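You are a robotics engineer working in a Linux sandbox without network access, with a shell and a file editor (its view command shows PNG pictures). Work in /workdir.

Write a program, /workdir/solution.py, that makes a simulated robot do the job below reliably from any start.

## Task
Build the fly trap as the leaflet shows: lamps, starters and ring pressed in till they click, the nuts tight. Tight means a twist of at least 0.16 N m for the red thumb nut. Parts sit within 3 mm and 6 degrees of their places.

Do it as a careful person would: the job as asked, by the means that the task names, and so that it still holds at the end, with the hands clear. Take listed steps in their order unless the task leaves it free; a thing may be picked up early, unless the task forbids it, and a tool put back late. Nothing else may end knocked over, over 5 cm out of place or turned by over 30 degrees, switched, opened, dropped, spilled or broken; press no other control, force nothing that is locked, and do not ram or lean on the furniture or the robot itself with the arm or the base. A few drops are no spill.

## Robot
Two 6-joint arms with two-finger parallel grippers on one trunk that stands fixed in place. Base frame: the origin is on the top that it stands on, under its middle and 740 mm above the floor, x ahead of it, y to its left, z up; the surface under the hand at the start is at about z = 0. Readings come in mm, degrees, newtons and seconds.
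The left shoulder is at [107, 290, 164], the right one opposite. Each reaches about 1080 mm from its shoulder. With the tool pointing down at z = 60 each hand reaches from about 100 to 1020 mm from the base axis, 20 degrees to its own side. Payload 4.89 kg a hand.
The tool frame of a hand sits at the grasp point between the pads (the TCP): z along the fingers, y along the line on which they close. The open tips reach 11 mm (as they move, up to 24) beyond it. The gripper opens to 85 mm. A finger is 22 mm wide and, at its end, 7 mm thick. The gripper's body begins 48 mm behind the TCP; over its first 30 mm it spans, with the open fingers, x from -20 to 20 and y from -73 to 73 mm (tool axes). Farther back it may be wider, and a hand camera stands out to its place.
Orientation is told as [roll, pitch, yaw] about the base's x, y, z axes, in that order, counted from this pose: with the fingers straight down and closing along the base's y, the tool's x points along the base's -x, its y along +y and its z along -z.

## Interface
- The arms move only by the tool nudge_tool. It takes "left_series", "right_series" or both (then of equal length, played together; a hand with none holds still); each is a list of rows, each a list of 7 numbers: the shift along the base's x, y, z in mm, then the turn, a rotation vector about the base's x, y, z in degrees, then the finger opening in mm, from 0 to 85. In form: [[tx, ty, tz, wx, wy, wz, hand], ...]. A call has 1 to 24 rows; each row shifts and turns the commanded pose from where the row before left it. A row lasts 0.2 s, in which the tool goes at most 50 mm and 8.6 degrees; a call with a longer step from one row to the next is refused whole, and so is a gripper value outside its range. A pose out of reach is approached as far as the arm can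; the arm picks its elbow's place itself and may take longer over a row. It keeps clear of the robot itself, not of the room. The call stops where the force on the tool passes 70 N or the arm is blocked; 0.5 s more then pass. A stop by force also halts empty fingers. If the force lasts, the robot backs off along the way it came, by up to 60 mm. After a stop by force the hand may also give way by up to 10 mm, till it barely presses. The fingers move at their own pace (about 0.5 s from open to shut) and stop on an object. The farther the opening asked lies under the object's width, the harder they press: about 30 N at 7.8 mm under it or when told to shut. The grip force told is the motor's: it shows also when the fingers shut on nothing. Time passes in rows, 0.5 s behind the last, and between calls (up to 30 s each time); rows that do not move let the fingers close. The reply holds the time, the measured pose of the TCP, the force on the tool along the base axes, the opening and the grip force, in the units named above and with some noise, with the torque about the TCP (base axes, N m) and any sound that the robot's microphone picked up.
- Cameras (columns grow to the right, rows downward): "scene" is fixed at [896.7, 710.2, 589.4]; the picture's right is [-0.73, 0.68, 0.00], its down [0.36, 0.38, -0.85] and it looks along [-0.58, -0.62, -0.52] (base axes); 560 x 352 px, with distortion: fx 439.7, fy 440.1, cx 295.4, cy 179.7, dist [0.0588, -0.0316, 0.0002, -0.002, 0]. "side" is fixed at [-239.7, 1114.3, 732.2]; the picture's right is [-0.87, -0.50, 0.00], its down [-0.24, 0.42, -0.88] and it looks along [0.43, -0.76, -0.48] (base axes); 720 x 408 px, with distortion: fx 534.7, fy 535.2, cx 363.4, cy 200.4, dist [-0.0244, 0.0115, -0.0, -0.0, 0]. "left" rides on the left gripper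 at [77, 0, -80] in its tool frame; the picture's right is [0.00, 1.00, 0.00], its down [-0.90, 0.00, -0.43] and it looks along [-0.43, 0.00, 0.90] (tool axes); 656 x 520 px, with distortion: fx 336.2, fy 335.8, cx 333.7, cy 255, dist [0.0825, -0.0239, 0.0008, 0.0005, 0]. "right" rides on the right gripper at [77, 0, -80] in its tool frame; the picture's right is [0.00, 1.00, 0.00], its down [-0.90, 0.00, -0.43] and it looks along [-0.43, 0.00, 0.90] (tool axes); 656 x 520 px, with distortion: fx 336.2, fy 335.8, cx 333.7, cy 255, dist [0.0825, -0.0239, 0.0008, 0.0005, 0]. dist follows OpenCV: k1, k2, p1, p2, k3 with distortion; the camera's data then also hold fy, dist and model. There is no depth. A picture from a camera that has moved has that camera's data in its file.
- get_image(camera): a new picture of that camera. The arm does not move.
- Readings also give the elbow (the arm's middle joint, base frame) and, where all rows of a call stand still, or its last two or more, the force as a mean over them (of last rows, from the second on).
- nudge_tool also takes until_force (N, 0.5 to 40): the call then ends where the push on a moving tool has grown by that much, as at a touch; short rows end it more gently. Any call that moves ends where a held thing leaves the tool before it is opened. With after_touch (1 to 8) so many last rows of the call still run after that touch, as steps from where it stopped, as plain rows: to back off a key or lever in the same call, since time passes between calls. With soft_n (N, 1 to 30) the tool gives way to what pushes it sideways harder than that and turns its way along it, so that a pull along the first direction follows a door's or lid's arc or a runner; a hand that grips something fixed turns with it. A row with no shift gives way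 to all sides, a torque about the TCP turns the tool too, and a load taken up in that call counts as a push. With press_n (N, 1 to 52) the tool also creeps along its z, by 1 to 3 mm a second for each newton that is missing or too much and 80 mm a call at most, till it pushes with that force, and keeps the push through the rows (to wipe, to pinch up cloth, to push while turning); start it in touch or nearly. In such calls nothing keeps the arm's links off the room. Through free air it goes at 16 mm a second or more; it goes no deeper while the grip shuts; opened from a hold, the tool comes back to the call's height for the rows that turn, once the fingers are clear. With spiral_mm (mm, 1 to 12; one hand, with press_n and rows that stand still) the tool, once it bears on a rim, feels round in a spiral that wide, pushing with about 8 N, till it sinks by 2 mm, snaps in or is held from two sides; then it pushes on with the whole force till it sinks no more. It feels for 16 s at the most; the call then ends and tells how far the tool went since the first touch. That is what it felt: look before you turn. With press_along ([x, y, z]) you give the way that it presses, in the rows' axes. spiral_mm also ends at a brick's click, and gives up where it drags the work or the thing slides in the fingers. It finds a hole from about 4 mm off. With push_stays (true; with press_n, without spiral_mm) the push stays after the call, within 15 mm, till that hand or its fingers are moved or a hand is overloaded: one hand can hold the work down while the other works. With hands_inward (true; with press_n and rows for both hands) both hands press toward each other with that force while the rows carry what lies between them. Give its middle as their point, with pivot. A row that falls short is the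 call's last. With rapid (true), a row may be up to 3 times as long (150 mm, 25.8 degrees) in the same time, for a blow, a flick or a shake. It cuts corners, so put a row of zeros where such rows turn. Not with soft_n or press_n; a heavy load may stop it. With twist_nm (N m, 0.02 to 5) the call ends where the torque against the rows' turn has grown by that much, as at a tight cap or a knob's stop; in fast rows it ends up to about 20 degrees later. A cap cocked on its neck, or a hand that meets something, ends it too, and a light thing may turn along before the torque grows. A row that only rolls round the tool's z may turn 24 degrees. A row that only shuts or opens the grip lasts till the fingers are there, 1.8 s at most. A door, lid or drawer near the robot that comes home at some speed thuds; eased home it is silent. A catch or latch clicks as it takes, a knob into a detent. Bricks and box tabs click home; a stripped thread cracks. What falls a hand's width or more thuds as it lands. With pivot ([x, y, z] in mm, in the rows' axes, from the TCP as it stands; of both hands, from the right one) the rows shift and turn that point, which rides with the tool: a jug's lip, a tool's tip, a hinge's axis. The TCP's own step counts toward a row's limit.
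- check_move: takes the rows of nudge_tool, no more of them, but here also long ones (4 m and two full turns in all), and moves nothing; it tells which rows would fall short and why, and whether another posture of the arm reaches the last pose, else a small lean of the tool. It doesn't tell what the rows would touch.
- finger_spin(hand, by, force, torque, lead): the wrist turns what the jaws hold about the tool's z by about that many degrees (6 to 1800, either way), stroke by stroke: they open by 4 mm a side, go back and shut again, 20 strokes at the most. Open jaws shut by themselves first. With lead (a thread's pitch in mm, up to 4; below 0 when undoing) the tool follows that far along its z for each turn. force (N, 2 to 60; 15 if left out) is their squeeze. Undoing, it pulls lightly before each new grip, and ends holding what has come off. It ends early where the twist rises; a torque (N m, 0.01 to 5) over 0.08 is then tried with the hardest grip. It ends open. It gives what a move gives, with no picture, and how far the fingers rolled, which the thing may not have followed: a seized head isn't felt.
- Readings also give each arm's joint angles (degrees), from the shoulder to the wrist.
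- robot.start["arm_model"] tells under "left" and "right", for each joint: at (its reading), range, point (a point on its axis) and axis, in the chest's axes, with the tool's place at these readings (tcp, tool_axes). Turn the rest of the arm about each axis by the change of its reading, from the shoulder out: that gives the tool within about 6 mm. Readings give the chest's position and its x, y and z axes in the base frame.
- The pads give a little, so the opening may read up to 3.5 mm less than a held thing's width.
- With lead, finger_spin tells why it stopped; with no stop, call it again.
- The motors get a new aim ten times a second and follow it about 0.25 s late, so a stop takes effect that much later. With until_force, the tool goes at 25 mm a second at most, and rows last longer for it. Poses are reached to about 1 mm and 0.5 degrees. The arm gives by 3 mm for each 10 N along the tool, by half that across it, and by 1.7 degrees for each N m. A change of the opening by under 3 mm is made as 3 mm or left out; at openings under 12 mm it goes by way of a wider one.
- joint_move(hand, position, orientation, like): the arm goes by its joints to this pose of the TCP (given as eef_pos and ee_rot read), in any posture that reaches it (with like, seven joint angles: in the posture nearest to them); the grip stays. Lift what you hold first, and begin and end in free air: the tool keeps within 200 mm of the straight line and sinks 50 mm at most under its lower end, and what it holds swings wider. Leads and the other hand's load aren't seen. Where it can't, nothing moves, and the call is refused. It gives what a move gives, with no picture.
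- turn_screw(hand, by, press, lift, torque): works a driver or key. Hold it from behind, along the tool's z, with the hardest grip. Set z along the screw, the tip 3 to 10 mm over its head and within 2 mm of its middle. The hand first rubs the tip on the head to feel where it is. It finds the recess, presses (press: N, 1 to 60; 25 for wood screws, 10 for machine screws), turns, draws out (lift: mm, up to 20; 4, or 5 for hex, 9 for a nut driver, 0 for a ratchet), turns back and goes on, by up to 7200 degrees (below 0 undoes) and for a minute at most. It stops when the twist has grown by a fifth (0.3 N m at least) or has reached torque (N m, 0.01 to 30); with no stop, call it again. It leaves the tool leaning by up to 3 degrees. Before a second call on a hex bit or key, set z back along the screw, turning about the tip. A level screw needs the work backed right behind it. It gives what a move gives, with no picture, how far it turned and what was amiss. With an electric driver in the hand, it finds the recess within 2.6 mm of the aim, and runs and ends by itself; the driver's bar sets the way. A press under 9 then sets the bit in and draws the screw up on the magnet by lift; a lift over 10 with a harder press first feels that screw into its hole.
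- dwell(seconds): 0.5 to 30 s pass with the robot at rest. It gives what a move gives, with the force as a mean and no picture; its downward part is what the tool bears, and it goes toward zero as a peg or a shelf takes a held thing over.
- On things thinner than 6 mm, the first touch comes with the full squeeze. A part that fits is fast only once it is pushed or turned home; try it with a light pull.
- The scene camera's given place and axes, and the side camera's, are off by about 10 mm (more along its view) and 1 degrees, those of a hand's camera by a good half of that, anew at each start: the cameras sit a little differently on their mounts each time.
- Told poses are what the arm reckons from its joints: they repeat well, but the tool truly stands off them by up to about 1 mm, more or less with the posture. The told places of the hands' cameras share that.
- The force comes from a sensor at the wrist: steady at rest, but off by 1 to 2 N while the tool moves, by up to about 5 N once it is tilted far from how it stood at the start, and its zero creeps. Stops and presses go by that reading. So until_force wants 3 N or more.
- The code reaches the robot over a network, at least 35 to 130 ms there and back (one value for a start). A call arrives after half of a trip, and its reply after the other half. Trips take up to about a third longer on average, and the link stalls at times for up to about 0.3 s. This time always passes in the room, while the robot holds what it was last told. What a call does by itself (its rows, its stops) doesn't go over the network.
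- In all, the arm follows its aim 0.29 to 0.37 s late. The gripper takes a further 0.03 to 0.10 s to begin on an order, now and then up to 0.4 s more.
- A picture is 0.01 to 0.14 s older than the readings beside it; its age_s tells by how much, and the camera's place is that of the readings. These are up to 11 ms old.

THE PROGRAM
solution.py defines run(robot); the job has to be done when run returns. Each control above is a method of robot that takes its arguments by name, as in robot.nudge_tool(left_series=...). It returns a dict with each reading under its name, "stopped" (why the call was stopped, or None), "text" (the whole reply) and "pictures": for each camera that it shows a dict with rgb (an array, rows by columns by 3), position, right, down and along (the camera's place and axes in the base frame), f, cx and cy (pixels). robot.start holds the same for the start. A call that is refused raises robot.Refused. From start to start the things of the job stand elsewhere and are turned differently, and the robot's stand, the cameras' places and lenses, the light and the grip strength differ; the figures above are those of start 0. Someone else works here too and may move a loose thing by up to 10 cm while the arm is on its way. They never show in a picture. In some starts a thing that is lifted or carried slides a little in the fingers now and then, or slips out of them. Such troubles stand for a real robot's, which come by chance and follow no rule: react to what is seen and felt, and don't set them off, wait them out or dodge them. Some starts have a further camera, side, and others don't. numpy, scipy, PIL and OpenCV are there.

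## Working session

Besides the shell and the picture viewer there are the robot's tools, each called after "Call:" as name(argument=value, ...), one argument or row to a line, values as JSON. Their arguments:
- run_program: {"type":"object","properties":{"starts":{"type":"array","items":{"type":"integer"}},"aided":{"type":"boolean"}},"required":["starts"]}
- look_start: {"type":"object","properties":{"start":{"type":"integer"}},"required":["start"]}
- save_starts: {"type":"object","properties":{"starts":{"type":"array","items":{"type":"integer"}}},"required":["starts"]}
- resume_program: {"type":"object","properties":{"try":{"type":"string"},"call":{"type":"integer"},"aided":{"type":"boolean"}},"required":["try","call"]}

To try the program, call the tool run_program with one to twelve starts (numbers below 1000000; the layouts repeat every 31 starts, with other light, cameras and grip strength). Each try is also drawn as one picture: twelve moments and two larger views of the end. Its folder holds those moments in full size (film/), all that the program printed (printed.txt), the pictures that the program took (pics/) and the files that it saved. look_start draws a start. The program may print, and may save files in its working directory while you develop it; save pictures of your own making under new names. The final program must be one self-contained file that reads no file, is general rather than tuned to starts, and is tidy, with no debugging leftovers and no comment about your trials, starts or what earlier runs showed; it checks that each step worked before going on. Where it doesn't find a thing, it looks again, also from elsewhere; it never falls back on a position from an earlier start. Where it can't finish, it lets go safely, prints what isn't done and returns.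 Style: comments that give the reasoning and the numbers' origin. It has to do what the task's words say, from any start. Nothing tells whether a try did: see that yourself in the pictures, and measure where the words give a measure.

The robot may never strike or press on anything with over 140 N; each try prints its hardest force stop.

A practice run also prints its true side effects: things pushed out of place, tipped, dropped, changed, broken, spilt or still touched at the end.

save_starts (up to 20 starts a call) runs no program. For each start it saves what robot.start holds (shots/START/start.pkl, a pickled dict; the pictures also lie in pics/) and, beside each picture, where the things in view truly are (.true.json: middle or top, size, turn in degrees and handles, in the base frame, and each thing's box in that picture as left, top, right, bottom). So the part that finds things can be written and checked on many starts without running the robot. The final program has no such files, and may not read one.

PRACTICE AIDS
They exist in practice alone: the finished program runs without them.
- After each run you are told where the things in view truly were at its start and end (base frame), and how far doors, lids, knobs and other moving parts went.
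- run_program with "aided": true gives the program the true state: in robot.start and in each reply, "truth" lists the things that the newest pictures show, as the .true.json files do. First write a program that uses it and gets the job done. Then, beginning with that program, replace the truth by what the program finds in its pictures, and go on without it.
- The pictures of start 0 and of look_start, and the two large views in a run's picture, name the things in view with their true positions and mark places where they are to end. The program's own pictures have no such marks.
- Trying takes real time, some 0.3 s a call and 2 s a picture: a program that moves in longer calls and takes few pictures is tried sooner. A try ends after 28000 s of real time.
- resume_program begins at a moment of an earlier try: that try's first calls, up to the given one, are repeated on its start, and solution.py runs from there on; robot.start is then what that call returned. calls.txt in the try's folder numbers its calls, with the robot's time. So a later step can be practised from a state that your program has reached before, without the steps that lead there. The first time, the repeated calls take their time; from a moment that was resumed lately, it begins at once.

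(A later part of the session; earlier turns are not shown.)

```bash
cd /workdir && cat src/j_picking.py src/i_holds.py
```

```text
# ----------------------------------------------------------------------------
# Picking up, and passing from hand to hand
# ----------------------------------------------------------------------------
STAND_OFF = 60.0    # mm back from a grasp, where the hand takes its last look


def empty_hand(opening):
    return finger_boxes(opening) + hand_boxes(opening)


def backed(tool, distance):
    return tool @ shift(z=-distance)


def plan_pick(shop, thing, holds, suits):
    """Each (arm, hold) that is free to take the thing and `suits` what follows, the cheapest first."""
    options = []
    for arm in shop.arms:
        # The holds themselves keep the tips off the table, so it is lowered out of the reckoning here.
        space = shop.space(arm, [thing], other_gives_way=True, top=-5.0)
        foot = arm.other.posture.balls(0, 1)
        for hold in holds:
            tool = thing.pose @ hold.pose
            posture = Posture.reaching(arm.sign, tool)
            gap = space.gap(posture, empty_hand(hold.opening), 6)
            if gap > 1.0:
                stretch = abs(posture.joints[2] - 100) / 25 + max(0, abs(posture.joints[5]) - 110) / 20
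                # The robot may refuse to bring a hand within 35 mm of the other arm's foot.
                crowding = max(0, 35 - empty_hand(hold.opening).at(tool).gap_to_balls(foot)) / 8
                repeats = sum(user is arm and effort(used.pose, hold.pose) < 40 for user, used in thing.tried)
                options.append((hold.cost + stretch + crowding + 1.5 * repeats + (6 - gap), len(options), arm, hold, space))
    for _, _, arm, hold, space in sorted(options):
        tool, hand = thing.pose @ hold.pose, empty_hand(hold.opening)
        way = straight(tool, backed(tool, STAND_OFF), 12) + straight(tool, shift(z=30) @ tool, 15)
        postures = [Posture.reaching(arm.sign, pose) for pose in way]
        if (all(space.gap(posture, hand, 2) > 1.0 for posture in postures)
                and any(shop.parkings(arm, postures[::2], hand)) and suits(arm, hold)):
            yield arm, hold


def look_again(shop, thing, shot):
    """Corrects a resting thing's pose from a close shot; tells whether it is still about there."""
    before = thing.pose
    fit = fit_resting(thing, [shot], shop.blinds([thing]), 5, 6)
    if fit.count >= 12 and fit.share > 0.5:
        return True
    thing.pose = before
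    return False


def grasp(arm, thing, hold):
    """From the stand-off pose: goes in, shuts the fingers, and checks that they stopped on the part."""
    tool = thing.pose @ hold.pose
    arm.glide(backed(tool, 28))
    touched = arm.feel(tool, 6, 4)
    if effort(arm.tool, tool) > (3 if touched else 8):
        arm.glide(backed(tool, STAND_OFF))
        raise Trouble(f"the fingers were stopped on their way to the {thing.kind}")
    arm.open_to(0)
    # The pads give, so the opening reads up to 3.5 mm under the width.
    if not max(0.4, hold.width - 4.5) < arm.opening < hold.width + 2:
        arm.open_to(hold.opening)
        arm.glide(backed(tool, STAND_OFF))
        raise Trouble(f"the fingers did not close on the {thing.kind}")
    arm.held, arm.grip, arm.hold = thing, squared(inv(arm.tool) @ thing.pose, hold), hold


def approach(shop, thing, holds, suits):
    """Brings a hand to the stand-off pose of a hold; returns that arm and hold."""
    for arm, hold in itertools.islice(plan_pick(shop, thing, holds, suits), 14):
        tool = thing.pose @ hold.pose
        arm.asked = hold.opening
        try:
            shop.travel(arm, backed(tool, STAND_OFF), then=[tool])
            return arm, hold
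        except NoWay:
            continue
    raise NoWay(f"no hand can get at the {thing.kind}")


def pick(shop, thing, holds_for, suits):
    """Takes the thing up and returns the arm that has it."""
    for _ in range(4):
        arm, hold = approach(shop, thing, holds_for(thing), suits)
        tool, axes = thing.pose @ hold.pose, thing.pose[:3, :3]
        if not look_again(shop, thing, arm.look()):
            raise Gone(thing, "is not where it was")
        if thing.kind in ("nut", "starter") and is_upright(thing):    # round, so the fit's turn means nothing
            thing.pose = frame(thing.pose[:3, 3], axes)
        if effort(tool, thing.pose @ hold.pose) < 25:
            thing.rested = thing.pose
            thing.tried.append((arm, hold))
            grasp(arm, thing, hold)
            arm.glide(shift(z=30) @ arm.tool, 6)
            return arm
    raise Trouble(f"the {thing.kind} does not stay put")


def plan_handover(shop, giver, thing, grip, width):
    """(giver's tool, taker's hold) for a meeting in mid-air with both hands leaning in like a V, or None."""
    taker, boxes = giver.other, shop.boxes([thing])
    giving = empty_hand(width + 14)
    best, best_gap = None, 2.5
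    for hold in holds_from_above(thing.kind)[::2]:
        if thing.kind == "starter":    # round, so the taker's fingers can always cross the giver's
            hold.pose = turn(z=heading(inv(grip)[:3, 1]) + 90) @ hold.pose
        relative = grip @ hold.pose
        taking = empty_hand(hold.opening)
        apart = taking.at(relative).gap(giving, 12)
        if apart <= best_gap:
            continue
        # The V's frame: z halves the angle between the hands, y points from the right one to the left.
        up = -unit(Z + relative[:3, 2])
        side = giver.sign * unit(relative[:3, 2] - Z)
        vee = frame(apply(grip, hold.at), np.column_stack([np.cross(side, up), side, up]))
        for (x, z), yaw, roll, pitch in itertools.product(((300, 270), (400, 300), (230, 250)), (0, 25, -25),
                                                          (0, 15, -15), (0, 25, -25)):
            tool = shift(x, 0, z) @ turn(z=yaw) @ turn(x=roll) @ turn(y=pitch) @ inv(vee)
            given = Posture.reaching(giver.sign, tool)
            way = straight(tool @ relative, backed(tool @ relative, STAND_OFF), 30)
            taken = Posture.reaching(taker.sign, way[0])
            if not (given and taken and Posture.reaching(giver.sign, backed(tool, STAND_OFF))):
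                continue
            if (Space(boxes, taken).gap(given, giving) > 15
                    and Space(boxes, given, Boxes()).least_gap(taker.sign, way, taking) > 15
                    and giving.at(tool).gap_to_balls(taken.balls()) > 15):
                best, best_gap = (tool, hold), apart
                break
    return best


def squared(grip, hold):
    """The grip without what the pads don't allow: the part can only slide and turn along their faces."""
    meant = inv(hold.pose)
    pinch = apply(meant, hold.at)
    slide = (apply(grip, hold.at) - pinch) * [1, 0, 1]
    return frame(slide) @ moved_about(pinch, [0, 0, 0, *(rotation_between(meant, grip) * Y)]) @ meant


def fit_held(arm, shots, blinds, reach, angle, turned=0.0):
    """Fits the part in the fingers, which may have slid by `reach` mm, and turned by `angle` about `turned`."""
    grip = squared(arm.grip, arm.hold)
    pinch = apply(grip, arm.hold.at)
    grip = moved_about(pinch, (0, 0, 0, 0, turned, 0)) @ grip
    jobs = [(shot, arm.held.shape, lambda v, seen=inv(shot.eye) @ arm.tool: seen @ moved_about(pinch, v) @ grip,
             (shot.robot.grown(1.0) + blinds).at(inv(shot.eye))) for shot in shots]
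    fit = Fit(jobs, (reach / 2, 0.2, reach / 2, 0.05, angle / 3, 0.15),
              {0: (reach, reach / 8), 2: (reach, reach / 8), 4: (angle, angle / 6)})
    fit.grip = moved_about(pinch, fit.values) @ grip
    return fit


def measure_grip(shop, arm, shots):
    """Finds how the part sits in the fingers now. A slide that spoils the plans made so far is a trouble."""
    blinds = shop.blinds([arm.held])
    fit = fit_held(arm, shots, blinds, 4, 4)
    if fit.share < 0.85:
        wide = max((fit_held(arm, shots, blinds, 14, 7, turned) for turned in (0, -12, 12, -24, 24)),
                   key=lambda other: other.share)
        fit = wide if wide.share > fit.share + 0.1 else fit
    if fit.share < 0.45:
        raise Trouble(f"the {arm.held.kind} does not sit in the hand as it should")
    slid = effort(arm.grip @ frame(arm.hold.at), fit.grip @ frame(arm.hold.at))
    arm.grip, arm.held.pose = fit.grip, arm.tool @ fit.grip
    if slid > 30:
        raise Trouble(f"the {arm.held.kind} has turned in the fingers")


def hand_over(shop, giver):
    """The other hand takes the part by its top end; returns that arm."""
    thing, taker = giver.held, giver.other
    plan = plan_handover(shop, giver, thing, giver.grip, giver.hold.width)
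    if not plan:
        raise NoWay(f"the hands can't meet to pass the {thing.kind}")
    tool, hold = plan
    if taker.tool[2, 3] < 330:    # down there it would be shut in under the giver
        shop.park(taker)
    shop.travel(giver, tool)
    taker.asked = hold.opening
    if not shop.go(taker, Posture.reaching(taker.sign, backed(thing.pose @ hold.pose, 40))):
        raise NoWay(f"no way to the {thing.kind} in the other hand")
    shots = [giver.look(), taker.look()]
    measure_grip(shop, giver, shots)
    # The two arms disagree by a millimetre or two, so the taker goes by its own eye.
    seen = Thing(thing.kind, thing.pose)
    if fit_resting(seen, shots[1:], Boxes(), 3, 0, (2, 2, 2, 1, 1, 1)).share < 0.4:
        raise Trouble(f"the {thing.kind} can't be made out in the other hand")
    grasp(taker, seen, hold)
    giver.held, taker.held = None, thing
    giver.open_to(giver.hold.opening)
    giver.glide(backed(giver.tool, STAND_OFF), 12)
    return taker
# ----------------------------------------------------------------------------
# Ways to hold the parts
# ----------------------------------------------------------------------------
class Hold:
    """The pads pinch `width` mm at the point `at` of a part, closing along `across` and coming from `coming`.
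    The fingertips go `depth` mm past that point. `pose` is the tool's pose in the part's frame."""

    def __init__(self, at, coming, across, width, depth, play=7.0, cost=0.0):
        self.at, self.width, self.depth, self.cost = np.array(at, float), width, depth, cost
        self.for_fitting = False    # whether the part can be put in its place like this
        self.opening = min(85.0, max(13.0, width + 2 * play))    # under 12 mm the fingers swing wide first
        ahead, across = -unit(np.array(coming, float)), unit(np.array(across, float))
        axes = np.column_stack([np.cross(across, ahead), across, ahead])
        self.pose = frame(self.at, axes) @ shift(z=depth - tip_reach(width))


def holds_around(at, upward, across, width, depth, leans, cost=0.0, plays=(7.0, 3.0), room=None):
    """Holds from `upward`, leaning about the closing line by each angle, with the camera on either side.
    Where the table lies `room` mm under the pinch, the tips stay 2 mm above it."""
    holds = []
    for lean, side, play in itertools.product(leans, (1, -1), plays):
        coming = apply(turn(*(lean * np.array(across, float))), upward)
        # A leaning finger dips its corner, 8 mm off its middle, lower than its tip.
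        reach = depth if room is None else min(depth, (room - 2 - 8 * abs(math.sin(math.radians(lean))))
                                               / math.cos(math.radians(lean)))
        holds.append(Hold(at, coming, side * np.array(across), width, reach, play,
                          cost + abs(lean) / 12 + (play < plays[0]) * 2.5))
    return holds


LEANS = (0, -12, 12, -25, 25, -38, 38)
NUT_PINCH = (0, 0, 9)


def holds_from_above(kind):
    """Holds on a part that stands as it will in the trap."""
    if kind == "tray":
        holds = holds_around((-54.5, 0, 11), Z, Y, 14, 8, (-10, 0, -22, -35), room=11)
    elif kind == "roof":
        holds = holds_around((0, 0, 15), Z, X, 44, 8, LEANS[:5], room=11)
    elif kind == "card":
        holds = holds_around((0, 0, 93), Z, X, 3, 13, LEANS[:3], plays=(6.0,))
    elif kind.endswith("grille"):
        holds = holds_around((0, 0, 99), Z, X, 4, 13, LEANS[:3], plays=(6.0,))
    elif kind == "post":
        holds = [hold for across in (X, Y) for hold in holds_around((0, 0, 97), Z, across, 20, 15, LEANS[:3])]
    elif kind == "lamp":
        holds = holds_around((0, 0, 78), Z, X, 12, 18, (0,))
    elif kind == "ring":
        holds = holds_around((0, 0, 34), Z, X, 6.6, 13, (0,))
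    elif kind == "starter":
        holds = holds_around((0, 0, 27), Z, X, 21, 10, (0,))
    elif kind == "block":
        holds = [hold for across in (X, Y) for hold in holds_around((0, 0, 12), Z, across, 39, 8, LEANS, room=12)]
    else:
        holds = [hold for angle in range(0, 180, 30)
                 for hold in holds_around(NUT_PINCH, Z, apply(turn(z=angle), X), 23.5, 4, LEANS, room=9)]
    for hold in holds:
        hold.for_fitting = True
    return holds


# Where the first hand takes a part that lies on its side, leaving its top end free: (height on the axis, width).
LOW_PINCHES = {"lamp": [(18.5, 36), (43, 26.8)], "starter": [(3, 21)], "ring": [(-1, 10), (-3.5, 10), (-6, 10)],
               "post": [(40, 20)], "nut": [(7.5, 23.5)]}
# Further places, good enough to carry it to a better spot.
OTHER_PINCHES = {"lamp": [(60, 26.8)], "starter": [(18, 21), (32, 21)], "ring": [(33, 34.4)], "post": [(70, 20)]}


def is_upright(thing):
    return thing.pose[2, 2] > 0.95


def holds_from_the_side(thing, pinches):
    """Holds on a part that lies on its side, from whichever side is up."""
    upward = thing.pose[2, :3] * [1, 1, 0]
    if thing.kind in ("lamp", "ring"):
        upward = X * np.sign(upward[0])
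    across = unit(np.cross(Z, upward))
    holds = [hold for rank, (height, width) in enumerate(pinches)
             for hold in holds_around((0, 0, height), thing.pose[2, :3], across, width, 9, LEANS, cost=rank,
                                      room=apply(thing.pose, (0, 0, height))[2])]
    # The pads must not land on a wider piece beside the pinch: the lamp's housing or the ring's collar.
    return [hold for hold in holds if thing.kind not in ("lamp", "ring")
            or finger_boxes(hold.width + 1).grown([2, 0, 0]).at(hold.pose).gap(thing.shape.boxes) > 0]


def holds_for_passing(thing):
    return holds_from_the_side(thing, LOW_PINCHES[thing.kind])


def holds_for_carrying(thing):
    if not is_upright(thing):
        holds = holds_from_the_side(thing, OTHER_PINCHES.get(thing.kind, []) + LOW_PINCHES[thing.kind])
        if thing.kind == "starter":    # by its two ends
            holds += holds_around((0, 0, 18), thing.pose[2, :3], Z, 36, 9, LEANS, cost=1, room=10.5)
        return holds
    holds = holds_from_above(thing.kind)
    if thing.kind == "tray":    # by one of its 3 mm walls
        for x, y, across in ((38.5, 0, X), (0, 43.5, Y), (0, -43.5, Y)):
            holds += holds_around((x, y, 12), Z, across, 3, 8, LEANS, cost=1, plays=(7.0,), room=9)
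    return holds


def turned_alike(kind):
    """The turns about its own axis that leave a part the same."""
    step = {"tray": 360, "post": 90, "nut": 30, "starter": 30}.get(kind, 180)
    return [turn(z=angle) for angle in range(0, 360, step)]
```

```bash
cd /workdir && cat src/e_arms.py src/f_paths.py
```

```text
# ----------------------------------------------------------------------------
# Moving one arm
# ----------------------------------------------------------------------------
FAST = 46.0             # mm a row, just under the 50 that a row may go
DEGREES_PER_MM = 0.175  # a row of 46 mm may turn by 8 degrees, just under the limit of 8.6
MOST_ROWS = 24


class Trouble(Exception):
    """A step did not go as meant. Whoever catches it looks again and tries anew."""


class NoWay(Trouble):
    """An arm can't get to where it should be; nothing was touched."""


class Gone(Trouble):
    """A thing is not where it was thought to be: it was moved, or it slipped out of the fingers."""

    def __init__(self, thing, why):
        super().__init__(f"the {thing.kind} {why}")
        self.thing = thing


class Lost(Exception):
    """Trying again won't help."""


def step_between(start, end):
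    """Shift and rotation vector from one pose to another, as a row wants them."""
    return np.r_[end[:3, 3] - start[:3, 3], rotation_between(start, end)]


def stepped(pose, step):
    return frame(pose[:3, 3] + step[:3], turn(*step[3:])[:3, :3] @ pose[:3, :3])


def effort(start, end):
    """Length of a move in mm, where a turn counts as the shift that takes as long."""
    step = step_between(start, end)
    return max(norm(step[:3]), norm(step[3:]) / DEGREES_PER_MM)


def straight(start, end, spacing):
    step = step_between(start, end)
    return [stepped(start, part * step) for part in np.linspace(0, 1, 2 + int(effort(start, end) / spacing))]


def resampled(poses, pace):
    """Poses at most `pace` apart along a path. Long rows start and end gently, or the lagging arm cuts corners."""
    ends = np.r_[0, np.cumsum([effort(a, b) + 1e-6 for a, b in zip(poses, poses[1:])])]
    for count in itertools.count(math.ceil(ends[-1] / pace)):
        rank = np.minimum(np.arange(count), np.arange(count)[::-1])
        shares = np.minimum(1, (rank + 0.7) / 1.7) if pace > 10 else np.ones(count)
        if shares.sum() * pace >= ends[-1]:
            break
    places = np.interp(np.cumsum(shares) / shares.sum() * ends[-1], ends, np.arange(len(poses)))
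    before = np.minimum(places.astype(int), len(poses) - 2)
    return [stepped(poses[k], (place - k) * step_between(poses[k], poses[k + 1])) for k, place in zip(before, places)]


class Arm:
    """One arm with its gripper and camera. `tool` is its measured pose, and `aim` the pose that rows start from."""

    def __init__(self, robot, name, sign):
        self.robot, self.name, self.sign = robot, name, sign
        self.other = None
        self.camera_fix = np.zeros(6)       # how the camera truly sits on its mount
        self.held = self.hold = None        # the thing in the fingers, and how it was taken
        self.grip = None                    # its pose in the tool frame
        self.sounds = ""
        self.read(robot.start)
        self.aim, self.asked = self.tool, self.opening

    def read(self, reply):
        def told(what):
            return np.array(reply[f"{self.name}_{what}"], float)

        self.tool = frame(told("eef_pos"), Rotation.from_euler("xyz", told("ee_rot"), degrees=True).as_matrix()) @ DOWN
        self.opening = float(np.clip(told("opening"), 0, 85))
        self.force = told("mean force" if f"{self.name}_mean force" in reply else "ft_force")
        self.torque = told("wrist_torque")
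        self.posture = Posture(self.sign, np.delete(told("joint angles"), 2))    # the third reading is a dummy
        if self.held:
            self.held.pose = self.tool @ self.grip

    def call(self, control, **arguments):
        try:
            reply = getattr(self.robot, control)(**arguments)
        except self.robot.Refused as refusal:
            raise Trouble(f"{control} was refused: {refusal}") from refusal
        self.read(reply)
        self.other.read(reply)
        self.sounds += reply["text"]
        return reply

    def nudge(self, steps, **options):
        """Plays these steps; returns why the call was stopped, or None."""
        rows = [[float(value) for value in (*step, self.asked)] for step in steps]
        stopped = self.call("nudge_tool", **{f"{self.name}_series": rows}, **options)["stopped"]
        for step in steps:
            self.aim = stepped(self.aim, step)
        # The joints stick, and scatter the tool by half a millimetre about its aim. Making up for all of that
        # in the next move would double the scatter, so only a part of it is believed.
        lost = stopped or effort(self.aim, self.tool) > 5
        self.aim = stepped(self.aim, (1.0 if lost else 0.3) * step_between(self.aim, self.tool))
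        if self.held and (self.opening < 0.3 * self.hold.width or "left the tool" in (stopped or "")):
            thing, self.held = self.held, None
            raise Gone(thing, "slipped out of the fingers")
        return stopped

    def follow(self, legs, pace=FAST, **options):
        """Runs along paths of poses, with a short rest between them; returns why it was stopped, or None."""
        steps = []
        for leg in legs:
            poses = [leg[0]] + resampled(leg, pace)
            steps += [np.zeros(6)] * bool(steps) + [step_between(a, b) for a, b in zip(poses, poses[1:])]
        for part in np.array_split(steps, math.ceil(len(steps) / MOST_ROWS)):
            stopped = self.nudge(part, **options)
            if stopped:
                return stopped
        return None

    def glide(self, goal, pace=20.0):
        """Goes straight through free air."""
        stopped = self.follow([[self.aim, goal]], pace)
        if stopped or effort(self.tool, goal) > 10:
            raise Trouble(f"the {self.name} arm did not arrive ({stopped or 'out of reach'})")

    def objection(self, poses):
        """Why the robot would fall short on its way through these poses, or "" if it wouldn't."""
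        poses = [self.aim] + poses
        rows = [[float(value) for value in (*step_between(a, b), self.asked)] for a, b in zip(poses, poses[1:])]
        try:
            text = self.robot.check_move(**{f"{self.name}_series": rows})["text"]
        except self.robot.Refused as refusal:
            return str(refusal)
        return text if "fall short" in text else ""

    def feel(self, goal, force, pace):
        """Goes straight until the push has grown by `force`; tells whether it did."""
        return bool(self.follow([[self.aim, goal]], pace, until_force=force))

    def open_to(self, opening):
        self.asked = float(np.clip(opening, 0, 85))
        self.nudge([np.zeros(6)])

    def body(self, opening=None):
        """The hand and what it holds, in the tool frame."""
        opening = self.opening if opening is None else opening
        boxes = finger_boxes(opening) + hand_boxes(opening)
        return boxes + self.held.shape.boxes.at(self.grip) if self.held else boxes

    def travelling_body(self):
        """Empty fingers go to the opening asked within a move's first rows."""
        return self.body(None if self.held else self.asked)

    def look(self):
        self.nudge(np.zeros((2, 6)))    # after a move the arm creeps on for most of a second
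        picture = self.robot.get_image(camera=self.name)["pictures"][self.name]
        # The camera's told axes are steadier than the tool's angles, which come rounded to 0.1 degree.
        axes = Rotation.from_matrix(np.column_stack([picture[key] for key in ("right", "down", "along")]))
        tool = frame(self.tool[:3, 3], axes.as_matrix() @ MOUNT[:3, :3].T)
        shot = Shot(picture, tool @ MOUNT @ displaced(self.camera_fix), tool, self.opening)
        shot.arm = self
        # What the robot itself hides; the camera's own box is the hand's last.
        shot.robot = (self.posture.boxes()[:5] + self.other.posture.boxes()
                      + (finger_boxes(self.opening) + hand_boxes(self.opening)[:-1]).at(tool)
                      + (finger_boxes(self.other.opening) + hand_boxes(self.other.opening)).at(self.other.tool))
        return shot

    def tool_for_eye(self, eye):
        return eye @ inv(MOUNT @ displaced(self.camera_fix))
# ----------------------------------------------------------------------------
# Finding a way. The robot keeps clear of itself but not of the room, so every path is checked here first.
# ----------------------------------------------------------------------------
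TRAVEL_GAP = 14.0   # mm kept in fast moves, which lag and cut corners by several mm
LINK_GAP = 8.0      # mm more for the arms' links, whose outlines are only roughly known
SELF_GAP = 12.0     # mm more between the robot's own parts, as check_move wants it
JOINT_WEIGHTS = np.array([1, 1, 0.8, 0.5, 0.5, 0.4])    # about as the lengths that the joints move


class Space:
    """What an arm must keep clear of: these boxes, and the other arm in a given posture."""

    def __init__(self, boxes, other_posture, other_body=None):
        self.fixed = boxes
        # Without a body, the other arm is taken to give way, and only its column counts.
        self.balls = other_posture.balls(0, 1)
        if other_body is not None:
            self.balls = np.vstack([self.balls, other_posture.balls(1) + [0, 0, 0, SELF_GAP]])
        self.hand = Boxes() if other_body is None else other_body.at(other_posture.tool)

    def gap(self, posture, body, enough=40.0):
        """The least gap of an arm whose hand and load are `body`, looked for up to `enough`."""
        if posture is None:
            return -math.inf
        hand, links = body.at(posture.tool), posture.balls(1)
        rough = min(self.fixed.gap_to_balls(links), self.hand.gap_to_balls(links) - SELF_GAP,
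                    ball_gap(links, self.balls), hand.gap_to_balls(self.balls),
                    hand.gap_to_balls(posture.balls(0, 6)), ball_gap(posture.balls(5), posture.balls(0, 3)))
        return min(rough - LINK_GAP, hand.gap(self.fixed + self.hand, enough))

    def least_gap(self, sign, poses, body, enough=40.0, give_up=0.0):
        """The least gap along a path of tool poses; a jump in the joints counts as no way at all."""
        least, last = enough, None
        for pose in poses:
            posture = Posture.reaching(sign, pose)
            if posture is None or (last is not None and abs(posture.joints - last.joints).max() > 30):
                return -math.inf
            least, last = min(least, self.gap(posture, body, enough)), posture
            if least < give_up:
                break
        return least


def swing(start, end):
    """Joint angles on the straight line between two sets of them, so close that no link moves over 35 mm."""
    return np.linspace(start, end, 2 + int((abs(end - start) * JOINT_WEIGHTS).max() / 2.5))


def swung(sign, start, end):
    return [Posture(sign, joints).tool for joints in swing(start, end)]


def raised(posture, height):
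    """The posture with the tool lifted straight up to this height, or as near to it as the arm reaches."""
    for lift in np.arange(height - posture.tool[2, 3], 10, -40):
        higher = Posture.reaching(posture.sign, shift(z=lift) @ posture.tool)
        if higher:
            return higher
    return posture


def explore(is_free, starts, ends):
    """Joint angles that lead from one of the starts to one of the ends, or None. Two trees grow toward angles
    picked at random and toward each other (RRT-Connect); then the corners that can be cut are dropped."""
    def grow(tree, toward, most):
        chain = min(tree, key=lambda chain: norm((chain[-1] - toward) * JOINT_WEIGHTS))
        steps = list(itertools.takewhile(is_free, swing(chain[-1], toward)[1:most]))
        tree += [chain + steps[-1:]] * bool(steps)
        return chain + steps[-1:]

    trees, chance = ([[joints] for joints in starts], [[joints] for joints in ends]), np.random.default_rng(0)
    for attempt in range(160):
        middle = starts[-1] + chance.random() * (ends[-1] - starts[-1])
        aim = middle + chance.normal(0, 0.6 + attempt / 160, 6) * [35, 25, 25, 25, 15, 40]
        one = grow(trees[attempt % 2], np.clip(aim, JOINT_LOW + 1, JOINT_HIGH - 1), 14)
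        two = grow(trees[1 - attempt % 2], one[-1], 100)
        if np.allclose(one[-1], two[-1]):
            rest = (one + two[-2::-1])[::-1 if attempt % 2 else 1]
            corners = [rest.pop(0)]
            while rest:
                far = next(k for k in range(len(rest) - 1, -1, -1) if not k or all(map(is_free, swing(corners[-1], rest[k]))))
                corners, rest = corners + [rest[far]], rest[far + 1:]
            return corners
    return None


def find_way(space, start, end, body):
    """Legs of tool poses from one posture to another, or None. It tries the direct way, then ways over the
    top of everything, then detours."""
    def leg(a, b, poses):
        # Near its ends a way may be as tight as those ends are.
        need = min(TRAVEL_GAP, tightest if a is start or b is end else TRAVEL_GAP)
        return poses if space.least_gap(start.sign, poses, body, need + 1, need) >= need else None

    def upright_leg(a, b):
        return [] if a is b else leg(a, b, straight(a.tool, b.tool, 20))

    def across(a, b):
        return leg(a, b, straight(a.tool, b.tool, 25)) or leg(a, b, swung(a.sign, a.joints, b.joints))

    def is_free(joints):
        posture = Posture.reaching(start.sign, Posture(start.sign, joints).tool)
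        return posture and abs(posture.joints - joints).max() < 1 and space.gap(posture, body, 15) >= TRAVEL_GAP

    gaps = space.gap(start, body), space.gap(end, body)
    if gaps[0] < -6 or gaps[1] <= 0:
        return None
    tightest = max(1.0, min(gaps) - 1.5)
    if tightest >= TRAVEL_GAP - 1.5 or effort(start.tool, end.tool) < 60:
        direct = across(start, end)
        if direct:
            return [direct]
    ups, downs = [start], [end]
    for height in (100, 170, 240, 310, 390, 480):
        up, down = raised(start, height), raised(end, height)
        rise, sink = upright_leg(start, up), upright_leg(down, end)
        ups += [up] * bool(rise)
        downs += [down] * bool(sink)
        middle = height > 200 and rise is not None and sink is not None and across(up, down)
        if middle:
            return [poses for poses in (rise, middle, sink) if poses]
    corners = explore(is_free, [up.joints for up in ups], [down.joints for down in downs])
    if not corners:
        return None
    middle = [swung(start.sign, a, b) for a, b in zip(corners, corners[1:])]
    legs = [straight(start.tool, middle[0][0], 20), *middle, straight(middle[-1][-1], end.tool, 20)]
    return [poses for poses in legs if effort(poses[0], poses[-1]) > 1]


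def parking_places(arm):
    """Postures with the hand high and hanging down, those that point outward and ahead first.
    The last shape is slim enough to stand beside the wall."""
    roll = np.clip(arm.posture.joints[5], -100, 100)
    return [Posture(arm.sign, [pan, shoulder, elbow, shoulder + elbow, 90, roll])
            for pan in (-10, 15, -35, -60, 45, -80, 75, -100, -125, -150, 105, 135)
            for shoulder, elbow in ((-20, 95), (-35, 115), (5, 70), (-20, 52))]


class Workshop:
    """Both arms and all that is known to stand on the table."""

    def __init__(self, robot):
        self.left, self.right = Arm(robot, "left", 1), Arm(robot, "right", -1)
        self.left.other, self.right.other = self.right, self.left
        self.arms = [self.left, self.right]
        self.things, self.base = [], None
        # Until they are seen, the wall is taken to be as near as the right arm's foot allows,
        # and all room up to the height of the trap and of the leaflet counts as taken.
        self.wall = -505.0
        tiles = Boxes.spanning(*[(x, 800, y, y + 200, 0, z) for x, z in ((245, 130), (290, 180), (560, 270))
                                 for y in range(-800, 800, 200)])
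        shoulders = np.vstack([arm.posture.balls(0, 2) for arm in self.arms])    # where these are, nothing stands
        self.unseen = tiles[[k for k in range(len(tiles)) if tiles[[k]].gap_to_balls(shoulders) > 20]]
        self.objection = ""

    def table(self):
        return TABLE_NEAR, TABLE_FAR, self.wall, self.wall + TABLE_WIDTH

    def standing(self, but=()):
        return [thing for thing in self.things if thing not in (self.left.held, self.right.held, *but)]

    def load_of(self, support):
        return [thing for thing in self.standing() if thing.support is support]

    def moved(self, support, change):
        """Notes that a thing has moved, with all that stands on it."""
        for thing in [support] + self.load_of(support):
            thing.pose = change @ thing.pose

    def boxes(self, but=(), top=0.0):
        room = Boxes.spanning((-900, 1200, -900, 900, -60, top), (-900, 1500, -1200, self.wall, 0, 1500))
        return sum((thing.boxes() for thing in self.standing(but)), room + MAST + self.unseen)

    def blinds(self, but=()):
        return sum((thing.boxes() for thing in self.things if thing not in but), Boxes())

    def space(self, arm, but=(), other_gives_way=False, top=0.0):
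        return Space(self.boxes(but, top), arm.other.posture, None if other_gives_way else arm.other.body())

    def way(self, arm, goal, other_posture):
        """Legs to a posture while the other arm stands like that, or None."""
        return find_way(Space(self.boxes(), other_posture, arm.other.body()), arm.posture, goal, arm.travelling_body())

    def go(self, arm, goal, then=()):
        """Travels with the other arm where it is; tells whether there was a way. The robot has the last word
        on its own body, also for the tool poses that come next."""
        legs = [[arm.aim, goal.tool]] if effort(arm.tool, goal.tool) < 3 else self.way(arm, goal, arm.other.posture)
        if not legs:
            return False
        poses = [pose for leg in legs for pose in leg[1:]]
        self.objection = arm.objection(poses[::-math.ceil(len(poses) / (MOST_ROWS - len(then)))][::-1] + list(then))
        if self.objection:
            return False
        legs[0][0] = arm.aim
        stopped = arm.follow(legs)
        if stopped or effort(arm.tool, goal.tool) > 15:
            raise Trouble(f"the {arm.name} arm did not arrive ({stopped or 'out of reach'})")
        return True

    def parkings(self, arm, postures, body):
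        """Where the other arm can wait while this one takes these postures."""
        other, boxes = arm.other, self.boxes()
        spaces = [Space(boxes, posture, body) for posture in postures]
        for place in parking_places(other):
            if all(space.gap(place, other.body()) > 18 for space in spaces):
                yield place

    def travel(self, arm, tool, then=()):
        """Brings the tool to a pose. The other arm gives way if need be, also for the poses that come next."""
        postures = [Posture.reaching(arm.sign, pose) for pose in (tool, *then)]
        if not all(postures):
            raise NoWay(f"out of the {arm.name} arm's reach")
        apart, body = Space(Boxes(), arm.other.posture, arm.other.body()), arm.travelling_body()
        self.objection = ""
        if all(apart.gap(posture, body) > 4 for posture in postures) and self.go(arm, postures[0], then):
            return
        for parked in (False, True):    # the arm may itself bar the other's way out
            if "robot's body" in self.objection or (parked and not self.park(arm)):
                break
            for place in itertools.islice(self.parkings(arm, postures, body), 6):
                if self.way(arm, postures[0], place) and self.go(arm.other, place):
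                    if self.go(arm, postures[0], then):
                        return
                    if "robot's body" in self.objection:
                        break
        raise NoWay(f"no way for the {arm.name} arm")

    def park(self, arm):
        free = (place for place in parking_places(arm) if self.space(arm).gap(place, arm.body()) > 18)
        return any(self.go(arm, place) for place in itertools.islice(free, 8))
```

```bash
cd /workdir && cat src/g_finding.py src/h_survey.py
```

```text
# ----------------------------------------------------------------------------
# Finding things: colour on a map of the table gives a guess, the edges give the pose
# ----------------------------------------------------------------------------
# Hue range (degrees) and saturation range of each material, once the table has been balanced to grey.
COLOURS = {"red": (-12, 10, 0.35, 1), "orange": (13, 26, 0.55, 1), "wood": (26, 38, 0.3, 0.8),
           "green": (120, 165, 0.25, 1), "blue": (218, 250, 0.14, 1), "cream": (5, 55, 0.06, 0.2)}
STANDING = np.eye(4)


def lying(tilt, at, height):
    """A part on its side, tipped by `tilt`, with the point `at` mm up its axis this high over the origin."""
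    return shift(z=height) @ turn(y=tilt) @ shift(z=-at)


# Colour, the pieces of the shape that have it, and the ways in which the thing rests on the table.
LOOKS = {
    "base": ("cream", [17], [STANDING]), "roof": ("cream", [0], [STANDING]), "easel": ("cream", [0], [STANDING]),
    "panel rack": ("wood", [0], [STANDING]), "post rack": ("wood", [0], [STANDING]), "block": ("wood", [0], [STANDING]),
    "tray": ("orange", [0, 1], [STANDING]), "nut": ("red", [0], [STANDING, lying(90, 7.5, 11.6)]),
    "lamp": ("blue", [2, 3], [lying(93, 64, 7.6)]), "starter": ("green", [0], [lying(90, 18, 10.5), STANDING]),
    "ring": ("dark", [0, 1, 2], [lying(101.5, 33, 5.8)]),
}


def covered(shot, boxes):
    """Mask of the picture's pixels that these boxes cover."""
    mask = np.zeros((shot.height, shot.width), np.uint8)
    lattice = np.array(list(itertools.product(np.linspace(-1, 1, 4), repeat=3)))
    seen = boxes.at(inv(shot.eye))
    for middle, half, axes in zip(seen.middles, seen.halves, seen.axes):
        points = (lattice * half) @ axes.T + middle
        points = points[points[:, 2] > 8]
        if len(points) > 2:
            cv2.fillConvexPoly(mask, cv2.convexHull(np.rint(shot.pixels(points)).astype(np.int32)), 1)
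    return mask > 0


def colour_votes(shot, colour):
    """For each pixel: 1 where it has this colour, -1 on the bare table, 0 on anything else."""
    hue, saturation, value = cv2.split(cv2.cvtColor(cv2.GaussianBlur(shot.rgb, (0, 0), 0.7), cv2.COLOR_RGB2HSV))
    if colour == "dark":
        has = (value < 0.55) & (saturation < 0.3)
    else:
        first, last, least, most = COLOURS[colour]
        has = ((hue - first) % 360 < last - first) & (saturation > least) & (saturation <= most)
        has &= value > (0.85 if colour == "cream" else 0.2)
    return np.where(has, 1, np.where((saturation < 0.1) & (value > 0.6), -1, 0)).astype(np.float32)


def vote_map(shots, colour, blinds, xs, ys, level):
    """The shots' votes on a grid at this height. Steep views weigh most, as tall things smear in flat ones."""
    grid = np.stack([*np.meshgrid(xs, ys, indexing="ij"), np.full((len(xs), len(ys)), level)], -1)
    votes, weights = np.zeros((2, len(xs), len(ys)), np.float32)
    for shot in shots:
        seen = apply(inv(shot.eye), grid)
        pixels = shot.pixels(seen).astype(np.float32)
        free = (~covered(shot, shot.robot + blinds)).astype(np.float32)
        layers = cv2.remap(np.dstack([colour_votes(shot, colour) * free, free]), pixels, None, cv2.INTER_LINEAR)
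        weight = (seen[..., 2] > 20) * ((shot.eye[2, 3] - level) / norm(seen, axis=-1)) ** 6
        votes += layers[..., 0] * weight
        weights += layers[..., 1] * weight
    return votes / np.maximum(weights, 1e-4)


def stencil(pieces, pose, cell, radius):
    """The pieces seen from above: their inside sums to 1, and a rim around them to -0.5."""
    size = math.ceil(radius / cell) + 4
    inside = np.zeros((2 * size + 1, 2 * size + 1), np.uint8)
    for piece in pieces:
        points = piece.line if isinstance(piece, Tube) else piece.points
        spots = np.rint((apply(pose, points)[:, 1::-1] / cell + size) * 16).astype(np.int32)
        if isinstance(piece, Tube):
            cv2.polylines(inside, [spots], True, 1, max(1, round(1.6 * piece.radius / cell)), shift=4)
        else:
            cv2.fillConvexPoly(inside, cv2.convexHull(spots), 1, shift=4)
    rim = cv2.dilate(inside, np.ones((7, 7), np.uint8)) - inside
    return (inside / inside.sum() - 0.5 * rim / rim.sum()).astype(np.float32)


def guesses(kind, shots, blinds, area):
    """Poses at which the colour's outline fits the kind, best first, with the grid's cell and angle step."""
    colour, which, rests = LOOKS[kind]
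    pieces = [SHAPES[kind].pieces[k] for k in which]
    found = []
    for rest in rests:
        points = apply(rest, np.vstack([p.line if isinstance(p, Tube) else p.points for p in pieces]))
        radius = norm(points[:, :2], axis=1).max() + 4
        cell = float(np.clip(radius / 24, 1.5, 5))
        step = 360 / (4 * math.ceil(min(radius / cell, 30) / 2.5))
        xs, ys = np.arange(area[0], area[1], cell), np.arange(area[2], area[3], cell)
        votes = vote_map(shots, colour, blinds, xs, ys, 0.25 * points[:, 2].min() + 0.75 * points[:, 2].max())
        angles = np.arange(0, 360, step)
        stencils = [stencil(pieces, turn(z=angle) @ rest, cell, radius) for angle in angles]
        size = len(stencils[0]) // 2
        # Only the patches that have some of the colour are worth matching.
        patches = cv2.dilate((cv2.blur(np.maximum(votes, 0), (4, 4)) > 0.4).astype(np.uint8), np.ones((size, size)))
        padded = np.pad(votes, size)
        for j0, i0, wide, high, _ in cv2.connectedComponentsWithStats(patches)[2][1:]:
            patch = padded[i0:i0 + high + 2 * size, j0:j0 + wide + 2 * size]
            scores = np.array([cv2.matchTemplate(patch, s, cv2.TM_CCORR) for s in stencils])
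            peaks = scores == maximum_filter(scores, (int(70 / step) | 1, size | 1, size | 1), mode="wrap")
            found += [(scores[k, i, j], shift(xs[i0 + i], ys[j0 + j]) @ turn(z=angles[k]) @ rest, cell, step)
                      for k, i, j in np.argwhere(peaks & (scores > 0.55))]
    return sorted(found, key=lambda guess: -guess[0])


def moved_about(pivot, values):
    return frame(pivot) @ displaced(values) @ frame(-pivot)


def fit_resting(thing, shots, blinds, reach=0.0, angle=0.0, sigma=None):
    """Fits a thing that lies or stands where it is thought to, within `reach` mm and `angle` degrees, as the first
    shot sees it. The others may differ by 1 mm, as the two arms do. It moves the thing there and returns the fit."""
    def job(k, shot):
        def place(values):
            slack = values[3 + 3 * k:6 + 3 * k] if k else np.zeros(3)
            return seen @ moved_about(middle + slack, values) @ frame(slack) @ pose

        seen = inv(shot.eye)
        return shot, thing.shape, place, (shot.robot + blinds).at(seen)

    pose, middle = thing.pose, thing.middle()
    sweep = {k: (span, span / steps) for k, span, steps in ((0, reach, 8), (1, reach, 8), (5, angle, 5)) if span}
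    sigma = sigma or (10 + reach, 10 + reach, 0.4, 0.15, 0.15, 10 + angle)
    fit = Fit([job(k, shot) for k, shot in enumerate(shots)], [*sigma] + [0.8] * (3 * len(shots) - 3), sweep)
    thing.pose = moved_about(middle, fit.values) @ pose
    return fit


def best_views(thing, shots, blinds, count):
    """The shots that show most of the thing, and largest."""
    def worth(shot):
        points = thing.boxes().grown(-2).corners()
        points = points[points[:, 2] >= np.median(points[:, 2])]
        free = shot.inside(shot.project(points), 3) & ~(shot.robot + blinds).hide(shot.eye[:3, 3], points).any(0)
        return free.mean() ** 2 / norm(shot.eye[:3, 3] - thing.middle())

    worths = [worth(shot) for shot in shots]
    return [shots[k] for k in np.argsort(worths)[::-1][:count] if worths[k] > 0.3 * max(worths)]


def find(kind, count, shots, known, area, sigma=None):
    """Up to `count` things of this kind in the area that aren't among the known ones."""
    blinds = sum((thing.boxes() for thing in known), Boxes())
    tried = []
    for score, pose, cell, step in guesses(kind, shots, blinds, area)[:6 + 8 * count]:
        thing = Thing(kind, pose)
        views = best_views(thing, shots, blinds, 4 if kind in RACKS else 2)
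        if views:
            fit = fit_resting(thing, views, blinds, 3 * cell, step, sigma)
            if fit.count >= 15 and fit.share > 0.55:
                tried.append((fit.share + 0.3 * score, thing))
    found = []
    for _, thing in sorted(tried, key=lambda entry: -entry[0]):
        if len(found) < count and thing.boxes().gap(sum((other.boxes() for other in found), blinds)) > -4:
            found.append(thing)
    return found
# ----------------------------------------------------------------------------
# The survey of the table, and the cameras' calibration on the base
# ----------------------------------------------------------------------------
# Large things come first: once they are known, they can't be mistaken for the small ones.
KIT = {"roof": 1, "easel": 1, "panel rack": 1, "post rack": 1, "tray": 1, "lamp": 2, "starter": 2, "nut": 4,
       "block": 1, "ring": 1}
UNCALIBRATED = (20, 20, 15, 1.5, 1.5, 15)    # a mount is off by up to 15 mm and 1 degree


def eye_on(target, azimuth, tilt, distance):
    """A camera pose that looks at the target, toward this heading and `tilt` degrees off straight down."""
    return frame(target) @ turn(z=azimuth) @ turn(y=-tilt) @ DOWN @ turn(z=90) @ shift(z=-distance)


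def view(shop, arm, eye):
    """A shot from this camera pose, or None where the arm can't get there."""
    tool = arm.tool_for_eye(eye)
    if shop.space(arm, other_gives_way=True).gap(Posture.reaching(arm.sign, tool), arm.body(85)) < TRAVEL_GAP:
        return None
    if not arm.held:
        arm.asked = 85.0    # open fingers leave the middle of the picture free
    try:
        shop.travel(arm, tool)
    except NoWay:
        return None
    return arm.look()


def measure_table(shop, shot):
    """The table's left edge stands out against the dark floor; the wall runs along its right edge."""
    ys = np.arange(380, 950, 2.0)
    floor = vote_map([shot], "dark", Boxes(), np.arange(60, 460, 8.0), ys, 0).mean(0)
    edge = np.cumsum(floor).argmin()
    if floor[edge:edge + 30].mean() > 0.3:
        shop.wall = min(shop.wall, ys[edge] - TABLE_WIDTH + 12)
        return True
    return False


def calibrate(shop, arm):
    """Finds how the camera sits on its mount. Seen from all round, the base's many edges only stay in one place
    if the mount is right; the hand's own finger pads tie the camera to the tool."""
    base, deck = shop.base, apply(shop.base.pose, (0, 0, DECK))
    shots, sightings = [], []
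    for aside, azimuth, tilt, distance in (((0, 0), 0, 0, 290), ((40, 0), 0, 38, 290), ((0, 0), -75, 20, 290),
                                           ((0, 90), -20, 10, 330), ((0, -90), 20, 20, 330), ((0, 0), 90, 22, 290)):
        target = deck + [aside[0], arm.sign * aside[1], 0]
        shot = view(shop, arm, eye_on(target, arm.sign * azimuth, tilt, distance))
        if shot is None:
            continue
        seen = inv(shot.eye) @ base.pose
        pivot = apply(seen, (0, 0, DECK))
        fit = Fit([(shot, base.shape, lambda v: moved_about(pivot, v) @ seen, shot.robot.at(inv(shot.eye)))],
                  (20, 20, 20, 2, 2, 2), {0: (24, 1.2), 1: (24, 1.2), 2: (20, 4)})
        if fit.share > 0.75:
            shots.append(shot)
            sightings.append(moved_about(pivot, fit.values) @ seen)
    if len(shots) < 4:
        raise Trouble(f"the {arm.name} camera did not see the base often enough to be calibrated")

    def placed(values):
        return moved_about(deck, (*values[6:9], 0, 0, values[9])) @ level

    def seen_in(shot):
        return lambda values: inv(shot.tool @ MOUNT @ displaced(values[:6])) @ placed(values)

    def misfit(values):
        corners = rectangle(60, 100, DECK)
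        return np.ravel([apply(seen_in(s)(values), corners) - apply(seen, corners) for s, seen in zip(shots, sightings)])

    level = shift(*base.pose[:2, 3]) @ turn(z=heading(base.pose[:3, 0]))
    jobs = [(shot, base.shape, seen_in(shot), shot.robot.at(inv(shot.eye))) for shot in shots]
    jobs += [(shot, pads_shape(shot.opening), lambda v: inv(MOUNT @ displaced(v[:6])), Boxes()) for shot in shots[:2]]
    fit = Fit(jobs, (15, 15, 15, 2, 2, 2, 30, 30, 1.0, 5), start=least_squares(misfit, np.zeros(10)).x)
    if min(fit.shares[:len(shots)]) < 0.7:
        raise Trouble(f"the {arm.name} camera's views of the base disagree")
    arm.camera_fix, base.pose = fit.values[:6], placed(fit.values)
    return shots


def lookouts(shop):
    """Camera poses that between them show the whole table, the most telling first.
    The later ones peer in between the arms' feet, and behind the racks and the base."""
    middle = shop.wall + TABLE_WIDTH / 2
    for arm, x, y, azimuth, tilt in (
            (shop.left, 480, middle + 290, 0, 0), (shop.right, 330, middle - 300, 0, 0),
            (shop.left, 200, 250, -60, 0), (shop.right, 200, -250, 60, 0), (shop.left, 620, middle + 100, 0, 20),
            (shop.right, 130, 250, 90, 25), (shop.left, 130, -250, -90, 25), (shop.left, 480, middle + 500, 0, 0),
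            (shop.left, 380, middle - 450, -70, 25), (shop.right, 420, middle - 420, -30, 15),
            (shop.left, 330, middle + 200, -90, 0), (shop.right, 330, middle, 90, 0)):
        yield arm, eye_on((x, y, 0), azimuth, tilt, 500)


def first_look(shop):
    """Measures the table, finds the base and calibrates both cameras; returns all the shots taken."""
    for arm in shop.arms:
        arm.glide(shift(z=max(5.0, 380 - arm.tool[2, 3])) @ arm.tool, FAST)
    shots = []
    for y in (420, 560, 300):
        shots.append(view(shop, shop.left, eye_on((300, y, 0), 0, 0, 540)))
        if shots[-1] and measure_table(shop, shots[-1]):
            break
    middle = shop.wall + TABLE_WIDTH / 2
    for x, y in ((340, 40), (340, 220), (480, 40), (340, -150)):
        shots.append(view(shop, shop.left, eye_on((x, middle + y, 0), 0, 0, 520)))
        found = shots[-1] and find("base", 1, shots[-1:], [], shop.table(), UNCALIBRATED)
        if found:
            shop.base = found[0]
            break
    else:
        raise Trouble("the base is nowhere to be seen")
    shop.things.append(shop.base)
    shots = [shot for shot in shots if shot] + calibrate(shop, shop.left) + calibrate(shop, shop.right)
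    for shot in shots:
        shot.eye = shot.tool @ MOUNT @ displaced(shot.arm.camera_fix)
    return shots


def survey(shop):
    """Finds everything on the table, taking further views for as long as something is missing."""
    shots = first_look(shop)
    missing = dict(KIT)
    for count, (arm, eye) in enumerate(lookouts(shop)):
        shot = view(shop, arm, eye)
        shots += [shot] * bool(shot)
        if count == 0 or not shot:
            continue
        for kind in KIT:
            if missing[kind]:
                found = find(kind, missing[kind], shots, shop.things, shop.table())
                missing[kind] -= len(found)
                for thing in found:
                    (first, _), *load = RACKS.get(kind, [(kind, STANDING)])
                    board = Thing(first, thing.pose)
                    shop.things += [board] + [Thing(part, thing.pose @ pose, board) for part, pose in load]
        if not any(missing.values()):
            break
    if any(missing[kind] for kind in ("easel", *RACKS)):
        raise Trouble("the racks and the leaflet were not all found, so the arms can't be moved safely")
    shop.unseen = Boxes()


def close_look(shop, points, azimuths, tilts, distances, but=(), arms=None):
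    """A shot that shows these points, from the first free one of the viewpoints, or None."""
    points = np.array(points, float)
    target, blinds = points.mean(0), shop.blinds(but).grown(-0.5)
    arms = arms or sorted((arm for arm in shop.arms if not arm.held), key=lambda arm: -arm.sign * target[1])
    ranks = itertools.product(*(enumerate(choices) for choices in (azimuths, tilts, distances)))
    for (_, azimuth), (_, tilt), (_, distance) in sorted(ranks, key=lambda trio: sum(rank for rank, _ in trio)):
        eye = eye_on(target, azimuth, tilt, distance)
        if blinds.hide(eye[:3, 3], points).any(0).mean() < 0.2:
            for arm in arms:
                shot = view(shop, arm, eye)
                if shot and shot.robot.hide(shot.eye[:3, 3], points).any(0).mean() < 0.2:
                    return shot
    return None
```

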